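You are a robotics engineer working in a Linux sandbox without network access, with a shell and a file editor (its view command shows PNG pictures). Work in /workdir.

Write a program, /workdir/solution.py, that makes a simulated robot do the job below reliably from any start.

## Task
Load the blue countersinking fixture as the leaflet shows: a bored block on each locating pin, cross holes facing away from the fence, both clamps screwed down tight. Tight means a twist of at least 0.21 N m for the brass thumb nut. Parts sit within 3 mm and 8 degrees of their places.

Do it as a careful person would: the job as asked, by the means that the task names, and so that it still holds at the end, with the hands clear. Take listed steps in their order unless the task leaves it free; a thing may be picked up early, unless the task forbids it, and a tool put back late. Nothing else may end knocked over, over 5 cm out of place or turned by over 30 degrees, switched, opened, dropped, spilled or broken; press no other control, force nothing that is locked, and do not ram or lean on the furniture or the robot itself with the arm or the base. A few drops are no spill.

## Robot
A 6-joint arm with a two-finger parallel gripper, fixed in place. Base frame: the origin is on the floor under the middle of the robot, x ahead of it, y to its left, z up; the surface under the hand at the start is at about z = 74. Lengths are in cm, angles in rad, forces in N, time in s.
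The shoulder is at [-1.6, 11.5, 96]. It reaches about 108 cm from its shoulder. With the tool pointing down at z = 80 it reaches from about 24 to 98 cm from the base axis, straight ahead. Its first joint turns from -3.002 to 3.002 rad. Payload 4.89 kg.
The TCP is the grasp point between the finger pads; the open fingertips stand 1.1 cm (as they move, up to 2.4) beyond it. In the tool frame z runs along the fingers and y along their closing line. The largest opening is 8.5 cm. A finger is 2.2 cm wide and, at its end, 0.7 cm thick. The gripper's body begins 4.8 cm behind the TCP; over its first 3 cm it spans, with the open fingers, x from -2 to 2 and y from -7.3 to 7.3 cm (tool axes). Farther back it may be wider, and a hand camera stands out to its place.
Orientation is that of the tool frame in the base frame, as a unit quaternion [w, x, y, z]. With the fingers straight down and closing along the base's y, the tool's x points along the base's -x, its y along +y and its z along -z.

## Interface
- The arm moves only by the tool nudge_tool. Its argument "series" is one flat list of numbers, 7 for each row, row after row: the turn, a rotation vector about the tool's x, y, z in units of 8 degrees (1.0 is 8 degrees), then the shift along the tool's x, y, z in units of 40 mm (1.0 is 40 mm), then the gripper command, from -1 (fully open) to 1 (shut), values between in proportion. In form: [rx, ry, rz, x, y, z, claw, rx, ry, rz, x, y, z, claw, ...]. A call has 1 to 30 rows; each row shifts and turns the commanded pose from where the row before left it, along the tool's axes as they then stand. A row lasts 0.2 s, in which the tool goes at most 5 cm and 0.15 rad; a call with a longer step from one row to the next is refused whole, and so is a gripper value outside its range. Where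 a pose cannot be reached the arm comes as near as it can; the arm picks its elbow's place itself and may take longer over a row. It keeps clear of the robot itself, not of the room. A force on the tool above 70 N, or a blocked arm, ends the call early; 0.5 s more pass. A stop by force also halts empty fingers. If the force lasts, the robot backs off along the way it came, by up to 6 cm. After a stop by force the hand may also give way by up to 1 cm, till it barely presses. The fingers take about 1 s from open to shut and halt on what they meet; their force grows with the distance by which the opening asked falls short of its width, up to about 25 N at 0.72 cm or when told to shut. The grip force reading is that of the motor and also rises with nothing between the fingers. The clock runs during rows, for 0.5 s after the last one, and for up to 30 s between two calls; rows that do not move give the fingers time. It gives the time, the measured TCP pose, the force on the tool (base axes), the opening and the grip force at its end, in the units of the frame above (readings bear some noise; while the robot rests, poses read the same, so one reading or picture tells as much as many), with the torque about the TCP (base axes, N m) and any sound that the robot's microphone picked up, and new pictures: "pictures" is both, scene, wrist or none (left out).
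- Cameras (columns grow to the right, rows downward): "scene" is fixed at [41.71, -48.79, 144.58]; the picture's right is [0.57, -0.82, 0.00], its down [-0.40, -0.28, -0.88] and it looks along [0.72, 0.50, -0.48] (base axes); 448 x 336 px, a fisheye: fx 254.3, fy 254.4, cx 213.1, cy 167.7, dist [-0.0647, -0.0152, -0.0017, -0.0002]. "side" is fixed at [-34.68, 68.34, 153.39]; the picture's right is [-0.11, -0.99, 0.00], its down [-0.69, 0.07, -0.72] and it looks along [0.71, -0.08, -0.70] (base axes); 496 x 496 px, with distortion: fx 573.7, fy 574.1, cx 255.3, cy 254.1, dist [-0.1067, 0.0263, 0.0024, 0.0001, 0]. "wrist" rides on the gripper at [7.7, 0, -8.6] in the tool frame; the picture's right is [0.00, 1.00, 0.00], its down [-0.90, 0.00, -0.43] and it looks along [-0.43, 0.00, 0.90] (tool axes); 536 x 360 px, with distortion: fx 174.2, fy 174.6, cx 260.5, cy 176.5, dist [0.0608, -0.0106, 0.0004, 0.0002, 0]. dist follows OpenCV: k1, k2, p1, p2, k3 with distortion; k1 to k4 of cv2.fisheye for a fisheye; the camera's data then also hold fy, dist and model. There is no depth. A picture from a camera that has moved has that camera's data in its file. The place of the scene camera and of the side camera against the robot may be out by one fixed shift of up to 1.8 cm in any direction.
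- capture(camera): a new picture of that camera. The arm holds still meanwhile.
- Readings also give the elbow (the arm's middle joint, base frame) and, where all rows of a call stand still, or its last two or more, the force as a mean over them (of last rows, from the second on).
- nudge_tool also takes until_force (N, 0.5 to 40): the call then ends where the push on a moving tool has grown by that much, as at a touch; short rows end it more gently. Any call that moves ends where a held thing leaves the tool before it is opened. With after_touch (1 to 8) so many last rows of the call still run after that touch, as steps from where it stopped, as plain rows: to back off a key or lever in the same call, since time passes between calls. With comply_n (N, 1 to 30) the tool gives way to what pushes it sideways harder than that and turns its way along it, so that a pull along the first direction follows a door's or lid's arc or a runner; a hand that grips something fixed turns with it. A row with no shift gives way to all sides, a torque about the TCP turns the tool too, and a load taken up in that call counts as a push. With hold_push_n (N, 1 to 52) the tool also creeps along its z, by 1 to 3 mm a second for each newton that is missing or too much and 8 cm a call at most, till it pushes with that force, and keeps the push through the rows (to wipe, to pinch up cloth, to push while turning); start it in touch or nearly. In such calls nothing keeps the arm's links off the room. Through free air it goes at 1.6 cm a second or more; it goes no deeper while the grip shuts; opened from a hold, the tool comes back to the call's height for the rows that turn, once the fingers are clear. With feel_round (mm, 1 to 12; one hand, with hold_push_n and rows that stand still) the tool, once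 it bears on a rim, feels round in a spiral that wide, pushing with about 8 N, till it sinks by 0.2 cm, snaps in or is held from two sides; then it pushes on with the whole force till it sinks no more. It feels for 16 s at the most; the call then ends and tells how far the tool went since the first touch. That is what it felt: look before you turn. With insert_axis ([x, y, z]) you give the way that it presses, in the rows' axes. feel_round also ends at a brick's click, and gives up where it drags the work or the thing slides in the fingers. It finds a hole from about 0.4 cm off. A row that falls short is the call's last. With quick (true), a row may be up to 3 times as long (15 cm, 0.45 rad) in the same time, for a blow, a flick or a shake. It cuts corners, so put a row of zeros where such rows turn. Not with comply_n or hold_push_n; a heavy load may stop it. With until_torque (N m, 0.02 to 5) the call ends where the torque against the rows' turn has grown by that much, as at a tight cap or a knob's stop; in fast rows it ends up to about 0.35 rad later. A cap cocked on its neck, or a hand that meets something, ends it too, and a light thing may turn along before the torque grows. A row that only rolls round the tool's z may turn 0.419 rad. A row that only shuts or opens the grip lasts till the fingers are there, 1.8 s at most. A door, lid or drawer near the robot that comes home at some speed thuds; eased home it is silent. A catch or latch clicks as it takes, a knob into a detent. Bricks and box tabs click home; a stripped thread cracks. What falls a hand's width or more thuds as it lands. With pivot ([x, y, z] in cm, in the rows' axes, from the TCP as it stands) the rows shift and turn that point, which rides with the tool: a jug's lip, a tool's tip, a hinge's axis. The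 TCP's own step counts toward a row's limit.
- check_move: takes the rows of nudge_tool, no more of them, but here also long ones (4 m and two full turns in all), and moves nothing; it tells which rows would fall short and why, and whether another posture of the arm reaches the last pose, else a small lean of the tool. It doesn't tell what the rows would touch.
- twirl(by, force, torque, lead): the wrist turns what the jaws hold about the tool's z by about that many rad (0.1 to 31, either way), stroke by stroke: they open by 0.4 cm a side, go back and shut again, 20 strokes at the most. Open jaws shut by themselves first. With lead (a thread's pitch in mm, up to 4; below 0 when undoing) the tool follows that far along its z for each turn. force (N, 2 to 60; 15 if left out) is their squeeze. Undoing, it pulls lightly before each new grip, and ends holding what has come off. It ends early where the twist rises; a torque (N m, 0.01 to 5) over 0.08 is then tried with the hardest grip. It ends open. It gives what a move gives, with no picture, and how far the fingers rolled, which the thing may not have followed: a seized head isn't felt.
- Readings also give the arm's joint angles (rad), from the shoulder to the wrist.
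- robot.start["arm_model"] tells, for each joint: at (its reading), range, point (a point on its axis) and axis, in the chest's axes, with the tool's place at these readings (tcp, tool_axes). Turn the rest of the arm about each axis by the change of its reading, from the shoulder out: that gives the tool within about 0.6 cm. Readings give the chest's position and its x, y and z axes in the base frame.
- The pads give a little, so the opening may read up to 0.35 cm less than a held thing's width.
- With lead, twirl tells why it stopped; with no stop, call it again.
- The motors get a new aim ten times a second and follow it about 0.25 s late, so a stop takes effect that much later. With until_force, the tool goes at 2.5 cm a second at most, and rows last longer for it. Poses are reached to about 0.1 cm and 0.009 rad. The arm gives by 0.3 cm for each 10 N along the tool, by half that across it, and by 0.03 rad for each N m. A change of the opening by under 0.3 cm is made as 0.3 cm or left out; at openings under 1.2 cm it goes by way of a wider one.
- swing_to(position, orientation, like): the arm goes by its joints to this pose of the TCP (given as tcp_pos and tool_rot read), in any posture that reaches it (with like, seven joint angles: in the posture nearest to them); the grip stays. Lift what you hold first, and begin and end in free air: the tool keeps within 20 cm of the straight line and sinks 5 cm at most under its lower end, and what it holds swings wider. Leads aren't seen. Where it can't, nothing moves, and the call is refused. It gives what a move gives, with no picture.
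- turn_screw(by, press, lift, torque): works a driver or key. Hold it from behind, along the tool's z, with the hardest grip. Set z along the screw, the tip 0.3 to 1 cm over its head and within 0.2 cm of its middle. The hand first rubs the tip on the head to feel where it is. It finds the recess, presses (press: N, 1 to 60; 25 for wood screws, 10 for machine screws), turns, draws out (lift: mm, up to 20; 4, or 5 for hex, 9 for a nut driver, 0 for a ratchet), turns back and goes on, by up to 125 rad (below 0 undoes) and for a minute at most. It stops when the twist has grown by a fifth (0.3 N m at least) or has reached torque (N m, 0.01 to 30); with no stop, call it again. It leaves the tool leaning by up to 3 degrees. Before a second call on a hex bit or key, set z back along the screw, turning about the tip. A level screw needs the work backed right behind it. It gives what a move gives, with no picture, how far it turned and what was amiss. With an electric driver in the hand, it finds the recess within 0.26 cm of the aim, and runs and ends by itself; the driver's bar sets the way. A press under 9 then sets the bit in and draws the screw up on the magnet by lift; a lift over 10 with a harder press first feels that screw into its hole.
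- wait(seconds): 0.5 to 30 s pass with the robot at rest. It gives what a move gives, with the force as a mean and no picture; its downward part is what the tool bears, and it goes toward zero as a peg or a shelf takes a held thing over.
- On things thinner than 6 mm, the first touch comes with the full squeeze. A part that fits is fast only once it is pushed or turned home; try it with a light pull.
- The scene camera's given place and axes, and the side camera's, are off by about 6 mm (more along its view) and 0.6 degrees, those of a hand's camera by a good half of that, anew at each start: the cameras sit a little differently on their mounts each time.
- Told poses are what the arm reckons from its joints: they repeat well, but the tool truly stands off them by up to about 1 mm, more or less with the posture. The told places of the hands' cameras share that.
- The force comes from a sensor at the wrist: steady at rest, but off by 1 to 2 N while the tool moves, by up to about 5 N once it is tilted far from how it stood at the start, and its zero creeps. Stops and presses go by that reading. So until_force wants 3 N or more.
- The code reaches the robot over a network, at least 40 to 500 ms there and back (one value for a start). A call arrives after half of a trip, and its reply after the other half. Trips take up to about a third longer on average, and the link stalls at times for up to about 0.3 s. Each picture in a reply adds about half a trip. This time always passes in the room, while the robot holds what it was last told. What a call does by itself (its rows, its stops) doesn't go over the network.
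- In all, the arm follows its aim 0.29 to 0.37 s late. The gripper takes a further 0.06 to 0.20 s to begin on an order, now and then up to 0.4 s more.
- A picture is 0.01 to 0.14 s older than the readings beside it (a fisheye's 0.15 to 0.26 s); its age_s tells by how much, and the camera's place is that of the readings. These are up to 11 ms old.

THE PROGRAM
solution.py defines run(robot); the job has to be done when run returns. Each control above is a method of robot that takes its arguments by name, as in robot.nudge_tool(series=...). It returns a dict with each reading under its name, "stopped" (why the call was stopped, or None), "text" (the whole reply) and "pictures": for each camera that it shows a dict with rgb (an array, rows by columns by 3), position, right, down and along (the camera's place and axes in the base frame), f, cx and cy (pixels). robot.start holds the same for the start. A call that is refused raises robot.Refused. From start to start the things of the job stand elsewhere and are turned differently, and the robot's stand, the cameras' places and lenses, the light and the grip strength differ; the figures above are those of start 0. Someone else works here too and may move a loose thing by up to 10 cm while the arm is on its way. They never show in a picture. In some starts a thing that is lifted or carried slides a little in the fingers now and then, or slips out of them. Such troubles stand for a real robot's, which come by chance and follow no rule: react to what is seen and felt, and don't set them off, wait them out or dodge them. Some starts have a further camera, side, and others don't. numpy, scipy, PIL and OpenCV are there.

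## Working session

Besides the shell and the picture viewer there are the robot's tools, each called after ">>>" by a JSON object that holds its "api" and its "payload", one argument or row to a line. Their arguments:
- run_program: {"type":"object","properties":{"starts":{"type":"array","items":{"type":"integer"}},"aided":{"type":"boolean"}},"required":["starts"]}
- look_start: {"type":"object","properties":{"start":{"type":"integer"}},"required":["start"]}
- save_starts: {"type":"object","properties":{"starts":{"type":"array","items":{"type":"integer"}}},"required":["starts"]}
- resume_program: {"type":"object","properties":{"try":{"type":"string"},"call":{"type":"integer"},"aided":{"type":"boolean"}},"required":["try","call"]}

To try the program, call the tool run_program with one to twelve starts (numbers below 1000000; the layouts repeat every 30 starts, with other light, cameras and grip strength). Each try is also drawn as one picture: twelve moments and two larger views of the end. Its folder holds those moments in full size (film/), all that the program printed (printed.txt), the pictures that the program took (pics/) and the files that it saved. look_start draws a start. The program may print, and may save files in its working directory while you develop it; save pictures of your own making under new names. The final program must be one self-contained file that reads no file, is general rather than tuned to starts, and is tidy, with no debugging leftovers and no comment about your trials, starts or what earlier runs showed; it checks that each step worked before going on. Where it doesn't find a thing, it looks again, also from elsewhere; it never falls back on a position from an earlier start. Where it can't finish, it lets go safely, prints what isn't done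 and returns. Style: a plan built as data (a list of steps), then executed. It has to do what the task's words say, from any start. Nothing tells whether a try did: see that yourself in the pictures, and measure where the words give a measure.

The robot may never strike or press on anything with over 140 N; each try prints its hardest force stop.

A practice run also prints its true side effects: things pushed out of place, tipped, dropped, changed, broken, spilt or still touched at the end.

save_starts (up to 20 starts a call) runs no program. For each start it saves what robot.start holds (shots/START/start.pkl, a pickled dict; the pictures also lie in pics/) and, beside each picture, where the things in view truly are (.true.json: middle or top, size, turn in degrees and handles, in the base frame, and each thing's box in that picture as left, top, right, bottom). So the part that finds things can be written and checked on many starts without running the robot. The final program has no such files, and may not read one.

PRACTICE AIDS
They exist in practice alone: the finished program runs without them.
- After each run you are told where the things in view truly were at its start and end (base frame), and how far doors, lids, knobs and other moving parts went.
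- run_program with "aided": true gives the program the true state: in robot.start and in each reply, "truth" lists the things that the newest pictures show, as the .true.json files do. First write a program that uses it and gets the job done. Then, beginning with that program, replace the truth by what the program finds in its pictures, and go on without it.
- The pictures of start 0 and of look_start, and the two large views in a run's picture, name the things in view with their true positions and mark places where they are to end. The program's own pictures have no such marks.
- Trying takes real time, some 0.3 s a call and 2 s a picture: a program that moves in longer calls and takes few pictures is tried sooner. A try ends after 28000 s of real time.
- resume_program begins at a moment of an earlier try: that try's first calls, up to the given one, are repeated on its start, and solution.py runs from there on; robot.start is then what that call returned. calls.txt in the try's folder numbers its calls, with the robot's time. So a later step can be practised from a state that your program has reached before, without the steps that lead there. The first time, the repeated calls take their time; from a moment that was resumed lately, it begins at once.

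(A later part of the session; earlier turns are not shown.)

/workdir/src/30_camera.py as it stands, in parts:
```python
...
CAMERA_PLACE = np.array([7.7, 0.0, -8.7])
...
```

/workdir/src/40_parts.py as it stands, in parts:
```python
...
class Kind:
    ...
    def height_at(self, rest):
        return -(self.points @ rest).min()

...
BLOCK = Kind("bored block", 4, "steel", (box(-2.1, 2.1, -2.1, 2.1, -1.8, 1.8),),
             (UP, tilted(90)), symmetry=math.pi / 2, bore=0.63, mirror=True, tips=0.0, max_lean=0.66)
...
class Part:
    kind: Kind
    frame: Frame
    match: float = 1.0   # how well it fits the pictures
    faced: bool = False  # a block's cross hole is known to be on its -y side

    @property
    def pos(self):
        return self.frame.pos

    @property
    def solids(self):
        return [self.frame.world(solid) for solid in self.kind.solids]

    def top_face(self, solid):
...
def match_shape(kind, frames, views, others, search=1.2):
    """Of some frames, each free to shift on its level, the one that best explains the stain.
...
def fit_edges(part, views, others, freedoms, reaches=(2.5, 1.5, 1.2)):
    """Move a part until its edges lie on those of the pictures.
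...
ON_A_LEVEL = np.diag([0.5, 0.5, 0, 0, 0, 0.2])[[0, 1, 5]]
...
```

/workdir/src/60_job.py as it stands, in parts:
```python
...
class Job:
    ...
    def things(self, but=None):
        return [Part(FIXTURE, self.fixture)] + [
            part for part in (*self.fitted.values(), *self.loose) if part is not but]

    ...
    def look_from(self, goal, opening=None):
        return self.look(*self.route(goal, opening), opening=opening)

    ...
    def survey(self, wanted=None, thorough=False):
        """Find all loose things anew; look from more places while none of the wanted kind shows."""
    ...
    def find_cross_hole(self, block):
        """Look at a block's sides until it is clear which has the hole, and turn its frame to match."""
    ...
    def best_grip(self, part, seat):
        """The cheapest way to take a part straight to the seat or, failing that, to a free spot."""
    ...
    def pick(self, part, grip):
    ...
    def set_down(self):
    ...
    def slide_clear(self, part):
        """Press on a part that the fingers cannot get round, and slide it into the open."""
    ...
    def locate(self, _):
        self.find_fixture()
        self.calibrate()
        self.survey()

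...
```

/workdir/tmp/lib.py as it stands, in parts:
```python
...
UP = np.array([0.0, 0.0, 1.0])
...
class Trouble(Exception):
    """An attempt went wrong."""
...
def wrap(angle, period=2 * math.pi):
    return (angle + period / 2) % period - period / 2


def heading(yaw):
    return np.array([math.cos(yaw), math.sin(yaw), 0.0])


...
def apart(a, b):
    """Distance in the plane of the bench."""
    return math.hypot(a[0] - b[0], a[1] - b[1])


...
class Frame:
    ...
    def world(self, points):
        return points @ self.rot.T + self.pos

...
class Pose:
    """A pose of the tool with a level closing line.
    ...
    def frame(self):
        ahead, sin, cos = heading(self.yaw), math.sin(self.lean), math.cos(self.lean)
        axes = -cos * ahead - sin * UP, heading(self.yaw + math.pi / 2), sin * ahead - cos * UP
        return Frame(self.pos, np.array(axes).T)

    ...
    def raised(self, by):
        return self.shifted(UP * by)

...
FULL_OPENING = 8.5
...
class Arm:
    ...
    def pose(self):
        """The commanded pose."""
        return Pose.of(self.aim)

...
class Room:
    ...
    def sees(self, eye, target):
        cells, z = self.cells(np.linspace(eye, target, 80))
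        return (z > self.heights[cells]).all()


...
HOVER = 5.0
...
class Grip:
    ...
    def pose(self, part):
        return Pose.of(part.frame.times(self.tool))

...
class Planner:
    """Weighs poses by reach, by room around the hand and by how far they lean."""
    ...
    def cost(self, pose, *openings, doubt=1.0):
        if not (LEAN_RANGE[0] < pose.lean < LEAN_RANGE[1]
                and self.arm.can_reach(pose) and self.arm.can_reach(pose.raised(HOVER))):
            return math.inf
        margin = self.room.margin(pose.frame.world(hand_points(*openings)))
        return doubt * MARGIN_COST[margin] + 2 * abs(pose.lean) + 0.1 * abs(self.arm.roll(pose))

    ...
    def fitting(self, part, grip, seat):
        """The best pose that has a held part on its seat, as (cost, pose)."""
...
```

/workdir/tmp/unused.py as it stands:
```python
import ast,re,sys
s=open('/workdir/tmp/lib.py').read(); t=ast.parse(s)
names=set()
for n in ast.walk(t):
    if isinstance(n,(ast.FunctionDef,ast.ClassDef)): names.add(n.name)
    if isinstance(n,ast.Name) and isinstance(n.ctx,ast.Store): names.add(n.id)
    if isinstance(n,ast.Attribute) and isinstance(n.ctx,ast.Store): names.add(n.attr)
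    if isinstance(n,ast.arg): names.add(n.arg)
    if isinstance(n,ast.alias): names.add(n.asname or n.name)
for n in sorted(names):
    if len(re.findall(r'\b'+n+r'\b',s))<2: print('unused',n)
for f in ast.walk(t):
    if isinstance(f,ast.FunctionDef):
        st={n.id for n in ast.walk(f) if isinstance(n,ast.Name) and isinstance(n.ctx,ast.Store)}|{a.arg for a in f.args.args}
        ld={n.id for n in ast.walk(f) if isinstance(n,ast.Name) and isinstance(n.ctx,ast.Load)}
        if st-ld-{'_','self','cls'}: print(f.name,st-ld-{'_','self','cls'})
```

```bash
cd /workdir; cat src/60_job.py
```

```text
# --------------------------------------------------------------------------- the job

STROKE = 5.2         # how far the wrist turns a nut in one go
NUT_OPENING = 4.4
TIGHT = 0.33         # the twist aimed for, in N m
TIGHT_ENOUGH = 0.25  # the least that will do where the fingers slip sooner
ATTEMPTS = 8
FLOORS = (0.0, 2.1, 6.6)  # where a part can come to lie: bench, plate or stand, fitted blocks

# Survey stations in the fixture's frame, as (x, y, z, lean); the sets are used in turn.
STATIONS = (
    ((0, -8, 19.5, 0), (24, -8, 19.5, 0), (27, 7, 19.5, 0.25),
     (0, 7, 19.5, 0.25), (-27, 7, 19.5, 0.25), (-24, -8, 19.5, 0)),
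    ((11, -13, 18, 0), (34, -10, 18, 0), (36, 7, 20, 0.25), (12, 5, 18, 0.1),
     (-12, 5, 18, 0.1), (-34, 4, 20, 0.25), (-36, -11, 18, 0), (-11, -13, 18, 0)),
)


@dataclass(frozen=True)
class Step:
    """An action of the job, on the part of a kind that belongs at x along the fixture.

    The part's middle ends at height z, `entry` below where it first meets its hole, pin or stud.
    """
    action: str
    kind: Kind
    x: float = 0.0
    z: float = 0.0
    entry: float = 0.0

    def __str__(self):
        return f"{self.action} the {self.kind.name}" + (f" at {self.x:+.1f} cm" if self.x else "")


PLAN = [Step("locate", FIXTURE),
        *(Step("fit", PIN, x, 2.6, 1.5) for x in HOLES_X),
        *(Step("fit", BLOCK, x, 4.8, 1.7) for x in HOLES_X),
        *(Step("fit", CLAMP, x, 7.2, 3.4) for x in STUDS_X),
        *(Step("fit", WASHER, x, 8.05, 1.4) for x in STUDS_X),
        *(Step("start", NUT, x, 10.1, 0.2) for x in STUDS_X),
        *(Step("tighten", NUT, x, 9.4) for x in STUDS_X)]


class Job:
    def __init__(self, robot):
        self.arm = Arm(robot)
        self.mount = np.zeros(6)
        self.fixture = None
        self.fitted, self.loose, self.views = {}, [], []
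        self.heights = self.bare = np.zeros(np.round(2 * MAP_HALF[::-1] / CELL).astype(int) + 1, np.float32)
        self.held = None  # (part, grip)

    # ---- moving and looking

    def go(self, *goals, **options):
        stopped = self.arm.move(*goals, **options)
        if stopped:
            raise Trouble(f"the arm was stopped: {stopped}")

    def things(self, but=None):
        return [Part(FIXTURE, self.fixture)] + [
            part for part in (*self.fitted.values(), *self.loose) if part is not but]

    def room(self, but=None):
        return Room(self.fixture, self.heights, self.things(but))

    def route(self, goal, opening=None):
        """Poses that lead up, over whatever is in the way, and down to the goal.

        A held part takes the lowest way, which may climb, so that it has little height to fall from.
        """
        arm, room, bench = self.arm, self.room(), self.fixture.pos[2]
        points = hand_points(round(arm.opening, 1), round(opening or arm.opening, 1))
        tops = np.arange(max(arm.pose.pos[2], goal.pos[2]), bench + 36, 1.5)
        heights = [(top, top) for top in tops]
        if self.held:
            points = np.r_[points, self.held[1].tool.local(self.held[0].kind.points)]
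            heights += [(first, top) for top in tops for first in np.arange(arm.pose.pos[2], top)]
        for first, top in sorted(heights, key=sum):
            vias = [arm.within_reach(arm.pose.at_height(first)), arm.within_reach(goal.at_height(top))]
            swept = (pose.frame.world(points) for pose in vias[:1] + arm.path(*vias, 2.0))
            if all(room.headroom(hand) > 1.2 and hand[:, 2].min() > bench + 4.7 for hand in swept):
                return *vias, goal
        raise Trouble("there is no clear way for the hand")

    def look(self, *goals, opening=None):
        self.go(*goals, opening=opening, rest=2, picture=True)
        return View(self.arm.reading, self.mount)

    def look_from(self, goal, opening=None):
        return self.look(*self.route(goal, opening), opening=opening)

    def station(self, x, y, z, lean=0.0, yaw=0.0):
        """A pose given in the fixture's frame; with yaw 0 the camera faces the fence."""
        pose = Pose(self.fixture.at(x, y, z), self.fixture.yaw + math.pi / 2 + yaw, lean)
        return self.arm.within_reach(pose)

    # ---- finding things

    def find_fixture(self):
        """Sweep the wrist camera over the benches until it shows a blue bar with four holes."""
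        arm, height = self.arm, BENCH_GUESS + 32

        def bearing_of(point):
            return math.atan2(*(point - arm.base)[1::-1])

        def outlook(bearing, radius):
            return Pose(np.r_[(arm.base + radius * heading(bearing))[:2], height], bearing)

        first = bearing_of(arm.pose.pos)
        bearings = sorted(np.arange(-3, 4) * 0.55, key=lambda bearing: abs(bearing - first))
        for radius, bearing in itertools.product((55, 72), bearings):
            now = bearing_of(arm.pose.pos)
            arc = np.linspace(now, bearing, math.ceil(abs(bearing - now) / 0.6) + 1)[1:]
            view = self.look(arm.pose.at_height(height), *(outlook(b, radius) for b in arc))
            for bar, _ in blue_bars(view, BENCH_GUESS)[:2]:
                for z in (height, height - 10):
                    outward = bearing_of(bar.pos)
                    yaw = outward + wrap(bar.yaw + math.pi / 2 - outward, math.pi)
                    view = self.look(Pose(np.r_[bar.pos[:2], z], yaw))
                    bar = next((other for other, length in blue_bars(view, BENCH_GUESS)
                                if length > 24 and apart(other.pos, bar.pos) < 16), None)
                    if bar is None:
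                        break
                self.fixture = bar and fixture_in(view, bar)
                if self.fixture:
                    return
                self.go(arm.pose.at_height(height))
        raise Trouble("the fixture was not found")

    def calibrate(self):
        """Fix the camera's mount and the fixture's place, by its holes and a touch on its plate."""
        stations = ((0, -1, 20), (0, 0, 15), (0, -4, 15, 0.45), (0, -1, 15, -0.35),
                    (-3, -3, 16, 0, math.pi / 2), (3, -3, 16, 0, -math.pi / 2))
        views = [self.look(self.station(*station)) for station in stations]
        self.mount, self.fixture = calibrate(views, self.fixture, self.mount)
        touch = self.station(0, -1.5, PLATE_TOP + fingertip(0))
        self.go(touch.raised(10), opening=0)
        self.go(touch.raised(1.5), until_force=5)
        touched = self.arm.move(touch.raised(-0.8), step=0.12, until_force=4)
        error = self.arm.tool.pos[2] - touch.pos[2]
        if touched and abs(error) < 0.5:
            self.mount, self.fixture = calibrate(views, self.fixture, self.mount, self.fixture.pos[2] + error)
        self.go(touch.raised(10))

    def survey(self, wanted=None, thorough=False):
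        """Find all loose things anew; look from more places while none of the wanted kind shows."""
        self.views = []
        for stations in STATIONS:
            self.views += [self.look_from(self.station(*station), FULL_OPENING) for station in stations]
            if thorough and stations is not STATIONS[-1]:
                continue
            self.take_stock()
            if wanted is None or any(part.kind is wanted for part in self.loose):
                return
        raise Trouble(f"no loose {wanted.name} is in sight")

    def take_stock(self):
        self.loose = []
        for floor, kind in itertools.product(FLOORS, (STAND, BLOCK, CLAMP, NUT, PIN, WASHER)):
            self.loose += self.find_all(kind, floor)
        self.heights, self.bare = chart(self.fixture, self.views, self.things())

    def find_all(self, kind, floor):
        """The parts of a kind, not yet accounted for, that lie on a face about that high."""
        others, found = self.things(), []
        missing = kind.count - sum(thing.kind is kind for thing in others)
        if not missing or floor and kind is STAND:
            return []
        ground = Room(self.fixture, 0 * self.heights, [
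            thing for thing in others if thing.kind in (FIXTURE, STAND) or thing not in self.loose])
        for spot in candidates(kind, self.views, self.fixture.pos + UP * floor, 52):
            x, y, _ = self.fixture.local(spot)
            height = ground.height_at(spot)
            if abs(x) < 46 and abs(y) < 30 and abs(height - floor) < 0.3:
                part = locate(kind, spot + UP * (height - floor), self.views, others)
                if part and part.match > (0.4 if floor else 0.25) and all(
                        np.linalg.norm(part.pos - other.pos) > 2
                        for other in found + others if other.kind not in (FIXTURE, STAND)):
                    found.append(part)
        return sorted(found, key=lambda part: -part.match)[:missing]

    def find_cross_hole(self, block):
        """Look at a block's sides until it is clear which has the hole, and turn its frame to match."""
        others, room = self.things(but=block), self.room(but=block)
        planner, evidence = Planner(self.arm, self.room()), np.full(4, np.nan)
        normals = [block.frame.rot @ heading(side * math.pi / 2) for side in range(4)]

        def shows(pose, side):
            eye, middle = pose.frame.world(CAMERA_PLACE), block.pos + 2.2 * normals[side]
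            return ((eye - middle) @ normals[side] > 0.47 * np.linalg.norm(eye - middle)
                    and room.sees(eye, middle - UP))

        outlooks = []
        for around, back, aside, lean, z in itertools.product(
                np.arange(8) * math.pi / 4, (16, 13), (0, 1.1, -1.1), (0.4,), (13, 17)):
            yaw = block.frame.yaw + around + aside
            pose = Pose(np.zeros(3), yaw, lean * (aside == 0))
            eye = block.pos - heading(yaw - aside) * back * z / 13 + UP * z
            pose = pose.shifted(eye - pose.frame.world(CAMERA_PLACE))
            cost = planner.cost(pose.raised(-1.5), 5.8)
            if cost < 2:
                outlooks.append((cost + 0.02 * apart(pose.pos, self.arm.pose.pos), pose))
        views = self.views
        for _ in range(5):
            for view in views:
                evidence = np.fmax(evidence, cross_hole_evidence(block, view, others))
            blank = evidence < 0.1
            if (evidence > 0.22).sum() == 1 or blank.sum() == 3:
                side = np.argmax(evidence > 0.22) if (evidence > 0.22).any() else np.argmin(blank)
                block.frame = block.frame.moved(np.r_[0, 0, 0, UP * (side + 1) * math.pi / 2])
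                block.faced = True
                return
            gains = [sum(shows(pose, side) for side in np.nonzero(~blank)[0]) - 0.3 * cost
                     for cost, pose in outlooks]
            if max(gains, default=0) <= 0:
                return
            views = [self.look_from(outlooks.pop(np.argmax(gains))[1], 5.8)]

    def confirm(self, part, grip):
        """Look at a part from just over a grip and refine its place; False if it lies another way up."""
        view = self.look_from(grip.pose(part).raised(HOVER), grip.opening)
        others, views = self.things(but=part), [view]
        seen = match_shape(part.kind, [part.frame], views, others, search=0.8)
        if seen is None:
            return True
        if seen.match < 0.55 or apart(seen.pos, part.pos) > 0.5:
            raise Trouble(f"the {part.kind.name} is no longer where it was")
        if part.frame.tilt > 0.1:
            views += best_views(self.views, part.pos, 2)
            other = locate(part.kind, part.pos - UP * part.kind.height_at(part.frame.rot[2]), views, others)
            if other and abs(other.frame.tilt - part.frame.tilt) > 0.2:
                part.frame = other.frame
                return False
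        seen, edges = fit_edges(seen, views, others, ON_A_LEVEL)
        if edges < 0.3 or abs(wrap(seen.frame.yaw - part.frame.yaw)) > 0.2 and part.kind.symmetry:
            raise Trouble(f"the {part.kind.name} no longer lies as it did")
        part.frame = seen.frame
        return True

    # ---- choosing

    def free_spots(self, but=None):
        """Roomy spots of bare bench in front of the fixture, best first."""
        room = self.room(but)
        bench = cv2.morphologyEx(self.bare, cv2.MORPH_CLOSE, disc(4 / CELL))
        space = np.minimum(room.space, CELL * cv2.distanceTransform(bench.astype(np.uint8), cv2.DIST_L2, 5))
        local = grid(np.zeros(3), heading(0), heading(math.pi / 2), *MAP_HALF, CELL)
        merit = np.minimum(space, 7) - 0.03 * np.linalg.norm(local - [0, -10, 0], axis=2)
        merit[(local[..., 1] > 2) | (np.abs(local[..., 0]) > 28)] = 0
        spots = []
        for _ in range(4):
            best = np.unravel_index(merit.argmax(), merit.shape)
            if merit[best] > 2.5 or not spots:
                spots.append(self.fixture.world(local[best]))
            merit[np.linalg.norm(local - local[best], axis=2) < 6] = 0
        return spots

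    def best_grip(self, part, seat):
        """The cheapest way to take a part straight to the seat or, failing that, to a free spot."""
        planner = Planner(self.arm, self.room(but=part))
        picks, best = planner.picks(part), (math.inf, None)
        for cost, grip in picks:
            if cost < best[0]:
                best = min(best, (cost + planner.fitting(part, grip, seat)[0], grip), key=price)
        spots = self.free_spots(but=part) if best[0] > DETOUR else []
        for cost, grip in picks:
            for onward, _ in planner.setting_down(part, grip, spots, best[0] - cost)[:1]:
                best = cost + onward, grip
        return best[1]

    def ease(self, part):
        """How hard a part is to pick up and stand upright; the least goes first."""
        picks = Planner(self.arm, self.room(but=part)).picks(part)
        return picks[0][0] + part.frame.tilt if picks else math.inf

    # ---- handling

    def feel_level(self, part, grip):
        """Touch down beside a thin part with the open fingers, and correct its height by that."""
        pose, floor = grip.pose(part), part.pos[2] - part.kind.height_at(UP)
        touch = pose.raised(floor - pose.frame.world(hand_points(grip.opening))[:, 2].min())
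        self.go(pose.raised(HOVER - 1), touch.raised(0.6), step=0.5, until_force=5)
        if self.arm.move(touch.raised(-0.6), step=0.1, until_force=4):
            part.frame = replace(part.frame, pos=part.pos + UP * (self.arm.tool.pos[2] - touch.pos[2]))

    def pick(self, part, grip):
        if part.kind is WASHER:
            self.feel_level(part, grip)
            self.go(grip.pose(part))
        else:
            self.go(grip.pose(part).raised(HOVER - 1), grip.pose(part), step=0.5, until_force=5)
        self.arm.move(opening=0)
        if not grip.holds(self.arm.opening):
            raise Trouble(f"the {part.kind.name} was not gripped")
        held = Frame(self.arm.tool.local(part.pos) * [1, 0, 1], grip.tool.rot.T)
        self.held = part, replace(grip, tool=held.inverse())
        self.loose.remove(part)

    def check_hold(self, view):
        """See how far the held part has slid down in the fingers."""
        part, grip = self.held
        if not grip.holds(self.arm.opening):
            raise Trouble(f"the {part.kind.name} has slipped")
        tool = self.arm.tool
        part, down = in_hand(part, grip, tool), np.r_[-UP, 0, 0, 0]
        fits = [(*fit_edges(replace(part, frame=part.frame.moved(slide * down)), [view], [],
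                            np.array([0.3 * down])), slide) for slide in (0, 0.35, 0.7, 1.05)]
        seen = max(fits, key=lambda fit: fit[1] - 0.15 * fit[2])[0]
        self.held = self.held[0], replace(grip, tool=seen.frame.inverse().times(tool))

    def let_go(self, opening):
        self.arm.move(opening=opening)
        self.held = None

    def rise(self, by=HOVER):
        self.go(self.arm.pose.raised(by), step=2)

    def set_down(self):
        part, grip = self.held
        planner = Planner(self.arm, self.room())
        options = [(cost + planner.prospect(in_hand(part, grip, pose.frame)), pose)
                   for cost, pose in planner.setting_down(part, grip, self.free_spots())[:24]]
        if not options:
            raise Trouble(f"there is no place to put the {part.kind.name} down")
        _, pose = min(options, key=price)
        self.go(*self.route(pose.raised(HOVER)))
        self.arm.move(pose.raised(1.5), step=0.5, until_force=5)
        self.arm.move(pose.raised(-0.6), step=0.1, until_force=3)
        self.let_go(grip.width + 1.6)
        self.rise()

    def slide_clear(self, part):
        """Press on a part that the fingers cannot get round, and slide it into the open."""
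        plan = Planner(self.arm, self.room(but=part)).sliding(part)
        if plan is None:
            raise Trouble(f"the hand cannot get at the {part.kind.name}")
        pose, shift = plan
        self.go(*self.route(pose.raised(HOVER), 0), opening=0)
        self.go(pose.raised(0.8), step=0.5, until_force=5)
        if self.arm.move(pose.raised(-0.4), step=0.1, until_force=4):
            self.arm.move(self.arm.pose.shifted(shift), step=0.25, hold_push_n=8)
        self.rise()

    def fetch(self, step):
        """Get a part into the hand the way it has to be held; some need putting down in between."""
        seat = self.seat(step)
        for _ in range(8):
            if not any(part.kind is step.kind for part in self.loose):
                self.survey(step.kind)
            part = min((part for part in self.loose if part.kind is step.kind), key=self.ease)
            if part.kind is BLOCK and part.stands and not part.faced:
                self.find_cross_hole(part)
            grip = self.best_grip(part, seat)
            if grip is None:
                self.slide_clear(part)
                self.survey()
            elif self.confirm(part, grip):
                self.pick(part, grip)
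                if Planner(self.arm, self.room()).fitting(*self.held, seat)[1]:
                    return
                self.set_down()
                self.survey()
        raise Trouble(f"the {step.kind.name} cannot be turned the right way")

    def lower_onto(self, step):
        """Carry the held part over its seat and lower it; returns the pose that has it seated."""
        seat = self.seat(step)
        _, pose = Planner(self.arm, self.room()).fitting(*self.held, seat)
        self.check_hold(self.look_from(pose.raised(step.entry + 2.0)))
        pose = holding(self.held[1], UP, pose.yaw, seat.pos)
        if not self.arm.move(pose.raised(step.entry + 0.4), step=0.4, until_force=5):
            self.press_to(pose)
        return pose

    def press_to(self, pose, force=6):
        self.arm.move(self.arm.pose.at_height(pose.pos[2] - 0.8), step=0.15, until_force=force)

    def feel_for_hole(self):
        down = -self.arm.aim.rot[2]
        self.arm.move(rest=3, hold_push_n=8, feel_round=4, insert_axis=[float(v) for v in down])

    def regrip(self, pose):
        """Open the fingers, turn back round a nut and grip it again; returns the free hand's torque."""
        arm = self.arm
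        arm.move(opening=NUT_OPENING)
        self.go(replace(pose, yaw=arm.pose.yaw))
        arm.twist(pose.pos, arm.roll(arm.pose) - arm.roll(pose), 14)
        zero = arm.torque
        arm.move(pose, opening=0)
        if abs(arm.opening - 2 * NUT.radius) > 0.35:
            raise Trouble("the thumb nut was not gripped")
        return zero

    def wring(self, pose):
        """Turn a nut on in small steps, and return the highest twist that it bore.

        The twist is read at rest, since jolts make it seem higher while the hand turns.
        """
        zero, twist = self.regrip(pose), 0.0
        for _ in range(20):
            if twist > TIGHT or self.arm.twist(pose.pos, 0.06 if twist > 0.12 else 0.2, 3):
                break
            twist = max(twist, self.arm.torque - zero)
        return twist

    # ---- the actions of the plan

    def locate(self, _):
        self.find_fixture()
        self.calibrate()
        self.survey()

    def fit(self, step):
        self.fetch(step)
        pose = self.lower_onto(step)

        def stuck():
            return self.arm.opening > 0.5 and self.arm.tool.pos[2] > pose.pos[2] + 0.6

        for _ in range(2):
            if stuck():
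                self.feel_for_hole()
                self.press_to(pose, 8)
        if stuck():
            raise Trouble(f"the {step.kind.name} does not go on")
        self.let_go(self.held[1].release)
        self.rise(HOVER + step.entry)

    def start(self, step):
        """Turn a nut on its stud until a light pull shows that the thread holds it."""
        arm = self.arm
        self.fetch(step)
        pose = self.lower_onto(step)
        for _ in range(3):
            arm.twist(self.seat(step).pos, STROKE, 26, hold_push_n=5, until_torque=0.15)
            touching = arm.pose
            if arm.move(touching.raised(0.5), step=0.1, until_force=4) and arm.opening > 2:
                arm.move(touching, step=0.1)
                self.let_go(NUT_OPENING)
                self.rise()
                return
            if arm.opening < 2:
                break
            self.go(replace(touching.raised(0.5), yaw=pose.yaw))
            self.press_to(pose, 5)
            self.feel_for_hole()
        raise Trouble("the thumb nut does not take the thread")

    def tighten(self, step):
        """Run a nut down stroke by stroke, then turn it slowly until the twist is high enough."""
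        arm, centre = self.arm, self.seat(step).pos
        pose = Pose(centre + UP * (NUT.tips + 0.1 + fingertip(2 * NUT.radius)), 0)
        pose = replace(pose, yaw=arm.bearing(pose)[0] + STROKE / 2)
        self.go(*self.route(pose.raised(HOVER), NUT_OPENING), opening=NUT_OPENING)
        self.go(pose, step=0.5, until_force=5)
        for _ in range(12):
            self.regrip(pose)
            if arm.twist(centre, STROKE, 15, until_torque=0.12):
                break
        twist = self.wring(pose)
        if twist < TIGHT:
            twist = max(twist, self.wring(pose))
        self.let_go(NUT_OPENING)
        self.rise()
        if twist < TIGHT_ENOUGH:
            raise Trouble(f"the thumb nut bears only {twist:.2f} N m")

    # ---- checking and recovering

    def seat(self, step):
        return Frame(self.fixture.at(step.x, 0, step.z), self.fixture.rot)

    def inspect(self, step):
        """Look at the step's seat from in front, and note the part as fitted if it is there."""
        part = Part(step.kind, self.seat(step))
        view = self.look_from(self.station(step.x, -3, 13, 0.3))
        others = [thing for thing in self.things()
                  if thing.kind is not step.kind or apart(thing.pos, part.pos) > 1]
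        if not sits(part, view, others):
            return False
        self.fitted[step.kind, step.x] = part
        return True

    def withdraw(self):
        """Get the hand clear of everything, and put down what it still holds."""
        if self.arm.opening < 0.5:
            self.held = None
        if not self.held:
            self.arm.move(opening=min(self.arm.opening + 0.8, FULL_OPENING))
        self.arm.move(self.arm.pose.raised(HOVER), step=2)
        if self.held:
            self.set_down()

    def complete(self, step):
        """Carry out a step and check it; after any trouble, look round and try again."""
        for attempt in range(ATTEMPTS):
            try:
                if attempt:
                    self.withdraw()
                if attempt and step.entry:
                    if self.inspect(step):
                        return
                    self.survey(step.kind, thorough=attempt > 2)
                getattr(self, step.action)(step)
                if step.kind is FIXTURE or self.inspect(step):
                    return
                raise Trouble(f"the {step.kind.name} is not seen on its seat")
            except Trouble as trouble:
                print(f"Trying to {step}: {trouble}")
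        raise Trouble(f"could not {step}")


def run(robot):
    job, steps = Job(robot), list(PLAN)
    try:
        while steps:
            job.complete(steps[0])
            steps.pop(0)
    except Trouble as trouble:
        print(f"Stopped: {trouble}. Not done: {'; '.join(map(str, steps))}.")
    with contextlib.suppress(Trouble):
        job.withdraw()
```

```bash
cd /workdir; rm -rf src_v4; cp -r src src_v4; python3 - <<'EOF'
import re
p='src/40_parts.py'
s=open(p).read()
s=s.replace('''    match: float = 1.0   # how well it fits the pictures
    faced: bool = False  # a block's cross hole is known to be on its -y side
''','''    match: float = 1.0      # how well it fits the pictures
    faced: bool = False     # a block's cross hole is known to be on its -y side
    examined: bool = False  # it has been seen from close by, from several sides
''')
open(p,'w').write(s)

p='src/60_job.py'
s=open(p).read()
a=s.index('    def confirm(self, part, grip):')
b=s.index('    # ---- choosing')
s=s[:a]+'''    def examine(self, part):
        """Look at a part closely from several sides, and judge anew where and how it lies."""
        planner, room = Planner(self.arm, self.room()), self.room(but=part)
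        spot = part.pos - UP * part.kind.height_at(part.frame.rot[2])
        poses = [Pose(spot + 7 * UP - 2 * heading(yaw), yaw) for yaw in np.arange(12) * math.pi / 6]
        poses = sorted((pose for pose in poses if planner.cost(pose.raised(-1), FULL_OPENING) < 2
                        and room.sees(pose.frame.world(CAMERA_PLACE), part.pos)), key=self.arm.roll)
        self.views += [self.look_from(pose, FULL_OPENING) for pose in poses[::len(poses) // 3 or 1][:3]]
        seen = locate(part.kind, spot, self.views, self.things(but=part))
        if seen is None:
            raise Trouble(f"the {part.kind.name} is no longer where it was")
        part.frame, part.faced, part.examined = seen.frame, False, True

    def confirm(self, part, view):
        """Refine a part's place from a close view; False if that does not show it as expected."""
        others = self.things(but=part)
        seen = match_shape(part.kind, [part.frame], [view], others, search=0.8)
        if seen is None or seen.match < 0.55 or apart(seen.pos, part.pos) > 0.5:
            return False
        seen, edges = fit_edges(seen, [view], others, ON_A_LEVEL)
        if edges < 0.3 or abs(wrap(seen.frame.yaw - part.frame.yaw)) > 0.2 and part.kind.symmetry:
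            return False
        part.frame = seen.frame
        return True

'''+s[b:]
a=s.index('        for _ in range(8):\n            if not any(part.kind is step.kind')
b=s.index('        raise Trouble(f"the {step.kind.name} cannot be turned the right way")')
s=s[:a]+'''        for _ in range(10):
            if not any(part.kind is step.kind for part in self.loose):
                self.survey(step.kind)
            part = min((part for part in self.loose if part.kind is step.kind), key=self.ease)
            if not part.examined and (part.frame.tilt > 0.1 or part.match < 0.5):
                self.examine(part)
            if part.kind is BLOCK and part.stands and not part.faced:
                self.find_cross_hole(part)
            grip = self.best_grip(part, seat)
            if grip is None:
                self.slide_clear(part)
                self.survey()
                continue
            view = self.look_from(grip.pose(part).raised(HOVER), grip.opening)
            if not part.examined and not self.confirm(part, view):
                self.examine(part)
                continue
            self.pick(part, grip)
            if Planner(self.arm, self.room()).fitting(*self.held, seat)[1]:
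                return
            self.set_down()
            self.survey()
'''+s[b:]
open(p,'w').write(s)
EOF
sh build.sh; awk 'length>110' src/*.py; python3 tmp/unused.py; cat dev/recorder.py; cat dev/state.py; cat dev/log.py
```

```text
1632 tmp/lib.py
unused __str__


# ---- practice only
import pickle as _pickle, time as _time, sys as _sys, builtins as _b
_run = run
_LOG = []
class _Recorder:
    def __init__(s, robot):
        s._r, s.start, s.Refused, s.log = robot, robot.start, robot.Refused, [("start", {}, s._strip(robot.start))]
    def _strip(s, r):
        r = dict(r)
        r["pictures"] = {c: dict(p, rgb=cv2.imencode(".png", np.asarray(p["rgb"]))[1]) for c, p in (r.get("pictures") or {}).items() if c == "wrist"}
        return r
    def __getattr__(s, name):
        def call(**kw):
            r = getattr(s._r, name)(**kw)
            f, stack, job, step = _sys._getframe(1), [], None, None
            while f:
                if isinstance(f.f_locals.get("self"), Job):
                    job = f.f_locals["self"]; stack.append(f.f_code.co_name)
                    if isinstance(f.f_locals.get("step"), Step): step = f.f_locals["step"]
                f = f.f_back
            d = s._strip(r); d["_stack"] = stack[::-1]; d["_step"] = str(step)
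            if job is not None and job.fixture is not None:
                d["_fix"] = (job.fixture.pos, job.fixture.yaw); d["_mount"] = job.mount
                d["_held"] = job.held and (job.held[0].kind.name, job.held[1].tool.pos, job.held[1].tool.rot)
            s.log.append((name, kw, d))
            return r
        return call
def print(*a):
    _b.print(f"[{len(_REC.log) - 1}]", *[str(x).replace("Trying to ", "").replace("the ", "")[:95] for x in a])
def run(robot):
    global _REC
    _REC = _Recorder(robot)
    try:
        _run(_REC)
    finally:
        _pickle.dump(_REC.log, open("rec.pkl", "wb"))
        _b.print("cpu", round(_time.process_time()))
"""rebuild the Job as it stood after a survey of a recorded try"""
import sys,glob; sys.path[:0]=['/workdir/dev']
from log import *
from rec import *
np.set_printoptions(precision=2,suppress=True,linewidth=170)
class Fake:
    Refused=ValueError
    def __init__(s,start): s.start=start
def surveys(L):
    "index lists of the surveys' pictures"
    out=[]; last=-9
    for i,(n,k,r) in enumerate(L):
        if 'survey' in r.get('_stack',[]) and r['pictures']:
            if not all('survey' in L[j][2].get('_stack',[]) for j in range(max(last,0),i)) or last<0: out.append([])
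            out[-1].append(i); last=i
    return out
def job_at(L,idx,stock=True):
    job=Job(Fake(L[0][2])); r=L[idx[-1]][2]
    job.fixture=Frame.level(*r['_fix']); job.mount=r['_mount']; job.arm.reading=r; job.arm.resync()
    names=[str(s) for s in PLAN]; st=r['_step']
    j=names.index(st) if st in names else next((n for n,s in enumerate(names) if s.endswith(st)),0)
    job.step=PLAN[j]
    for s in PLAN[1:j]: job.fitted[s.kind,s.x]=Part(s.kind,job.seat(s))
    job.views=[View(L[i][2],job.mount) for i in idx]
    T={}
    for i in idx:
        for t in L[i][2].get('truth') or []: T[t['name'],tuple(t['centre'])]=t
    job.truth=list(T.values())
    if stock: job.take_stock()
    return job
def desc(job,p):
    f=job.fixture; ax=f.rot.T@p.frame.rot[:,2]
    return f"{p.kind.name[-5:]}{fm(f.local(p.pos),1)} t{math.degrees(p.frame.tilt):.0f} az{math.degrees(math.atan2(ax[1],ax[0])) if p.frame.tilt>.1 else math.degrees(wrap(p.frame.yaw-f.yaw)):.0f} m{p.match:.2f}"
def topview(job,centre,half=12,px=12,z=0.5,n=3):
    "ortho picture + height map round a point, in the fixture's axes"
    f=job.fixture; pts=grid(np.r_[centre[:2],f.pos[2]+z],f.rot[:,0],-f.rot[:,1],half,half,1/px)
    v=best_views(job.views,centre,1)[0]; im=np.clip(v.sample(pts,v.rgb)[0][:,:,::-1]*1.2,0,255).astype(np.uint8)
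    room=job.room(); c,_=room.cells(pts.reshape(-1,3)); h=room.heights[c].reshape(pts.shape[:2])
    hm=cv2.applyColorMap(np.clip(np.sqrt(h)*60,0,255).astype(np.uint8),cv2.COLORMAP_JET)
    return np.vstack([im,hm])
def all_jobs():
    J=pickle.load(open('/workdir/tmp/jobs.pkl','rb')); K={k.name:k for k in (PIN,BLOCK,CLAMP,WASHER,NUT,STAND)}
    for job in J.values():
        job.arm.reading=job.arm.robot.start; job.fitted={}
        for p in job.loose: p.kind=K[p.kind.name]
    return J
"""python3 dev/log.py RUN first last : one line a call"""
import sys,pickle,math; sys.path[:0]=['/workdir/tmp','/workdir/dev']
from lib import *
def tool(r):
    w,x,y,z=r['tool_rot']; return Frame(np.array(r['tcp_pos']),Rotation.from_quat([x,y,z,w]).as_matrix())
def fm(v,n=2): return '('+' '.join(f'{x:.{n}f}' for x in v)+')'
SK=('complete','carry_out','go','look','look_from')
def line(i,n,k,r):
    if 'tcp_pos' not in r: return f'{i} {n}'
    T=tool(r); p=Pose.of(T); f=Frame.level(*r['_fix']) if '_fix' in r else Frame.level([0,0,0],0)
    st=r.get('stopped') or ''; st=st.replace('stopped in row','row').replace('the force on the tool changed by as much as was asked','FORCE').split('; the commanded')[0][:110]
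    oor=[str(v)[:70] for kk,v in r.items() if kk.startswith('out of reach')]
    heard=[l for l in r['text'].split('\n') if 'heard' in l or 'sound' in l]
    near=[t for t in r.get('truth') or [] if apart(t['centre'],T.pos)<4 and 'tilt' in t]
    near=sorted(near,key=lambda t:np.linalg.norm(t['centre']-T.pos))[:1]
    tr=[f"{t['name'][-6:]}{fm(f.local(np.array(t['centre'])),1)} y{math.degrees(wrap(math.radians(t['yaw'])-f.yaw)):.0f} t{t['tilt']}" for t in near]
    return f"{i} {r['t']:.0f}s {'.'.join(s for s in r.get('_stack',[]) if s not in SK)} {fm(f.local(T.pos))} y{math.degrees(wrap(p.yaw-f.yaw)):.0f} l{math.degrees(p.lean):.0f} w{r['width']:.2f} F{fm(r['force'],0)} Tz{r['torque'][2]:.2f} {'P ' if r['pictures'] else ''}{st} {' '.join(oor+heard+tr)}"
if __name__=='__main__':
    L=pickle.load(open(f'/workdir/runs/{sys.argv[1]}/rec.pkl','rb')); last=None
    for i in range(int(sys.argv[2]),min(len(L),int(sys.argv[3])+1)):
        if L[i][2].get('_step')!=last: last=L[i][2].get('_step'); print('--',last)
        print(line(i,*L[i]))
```

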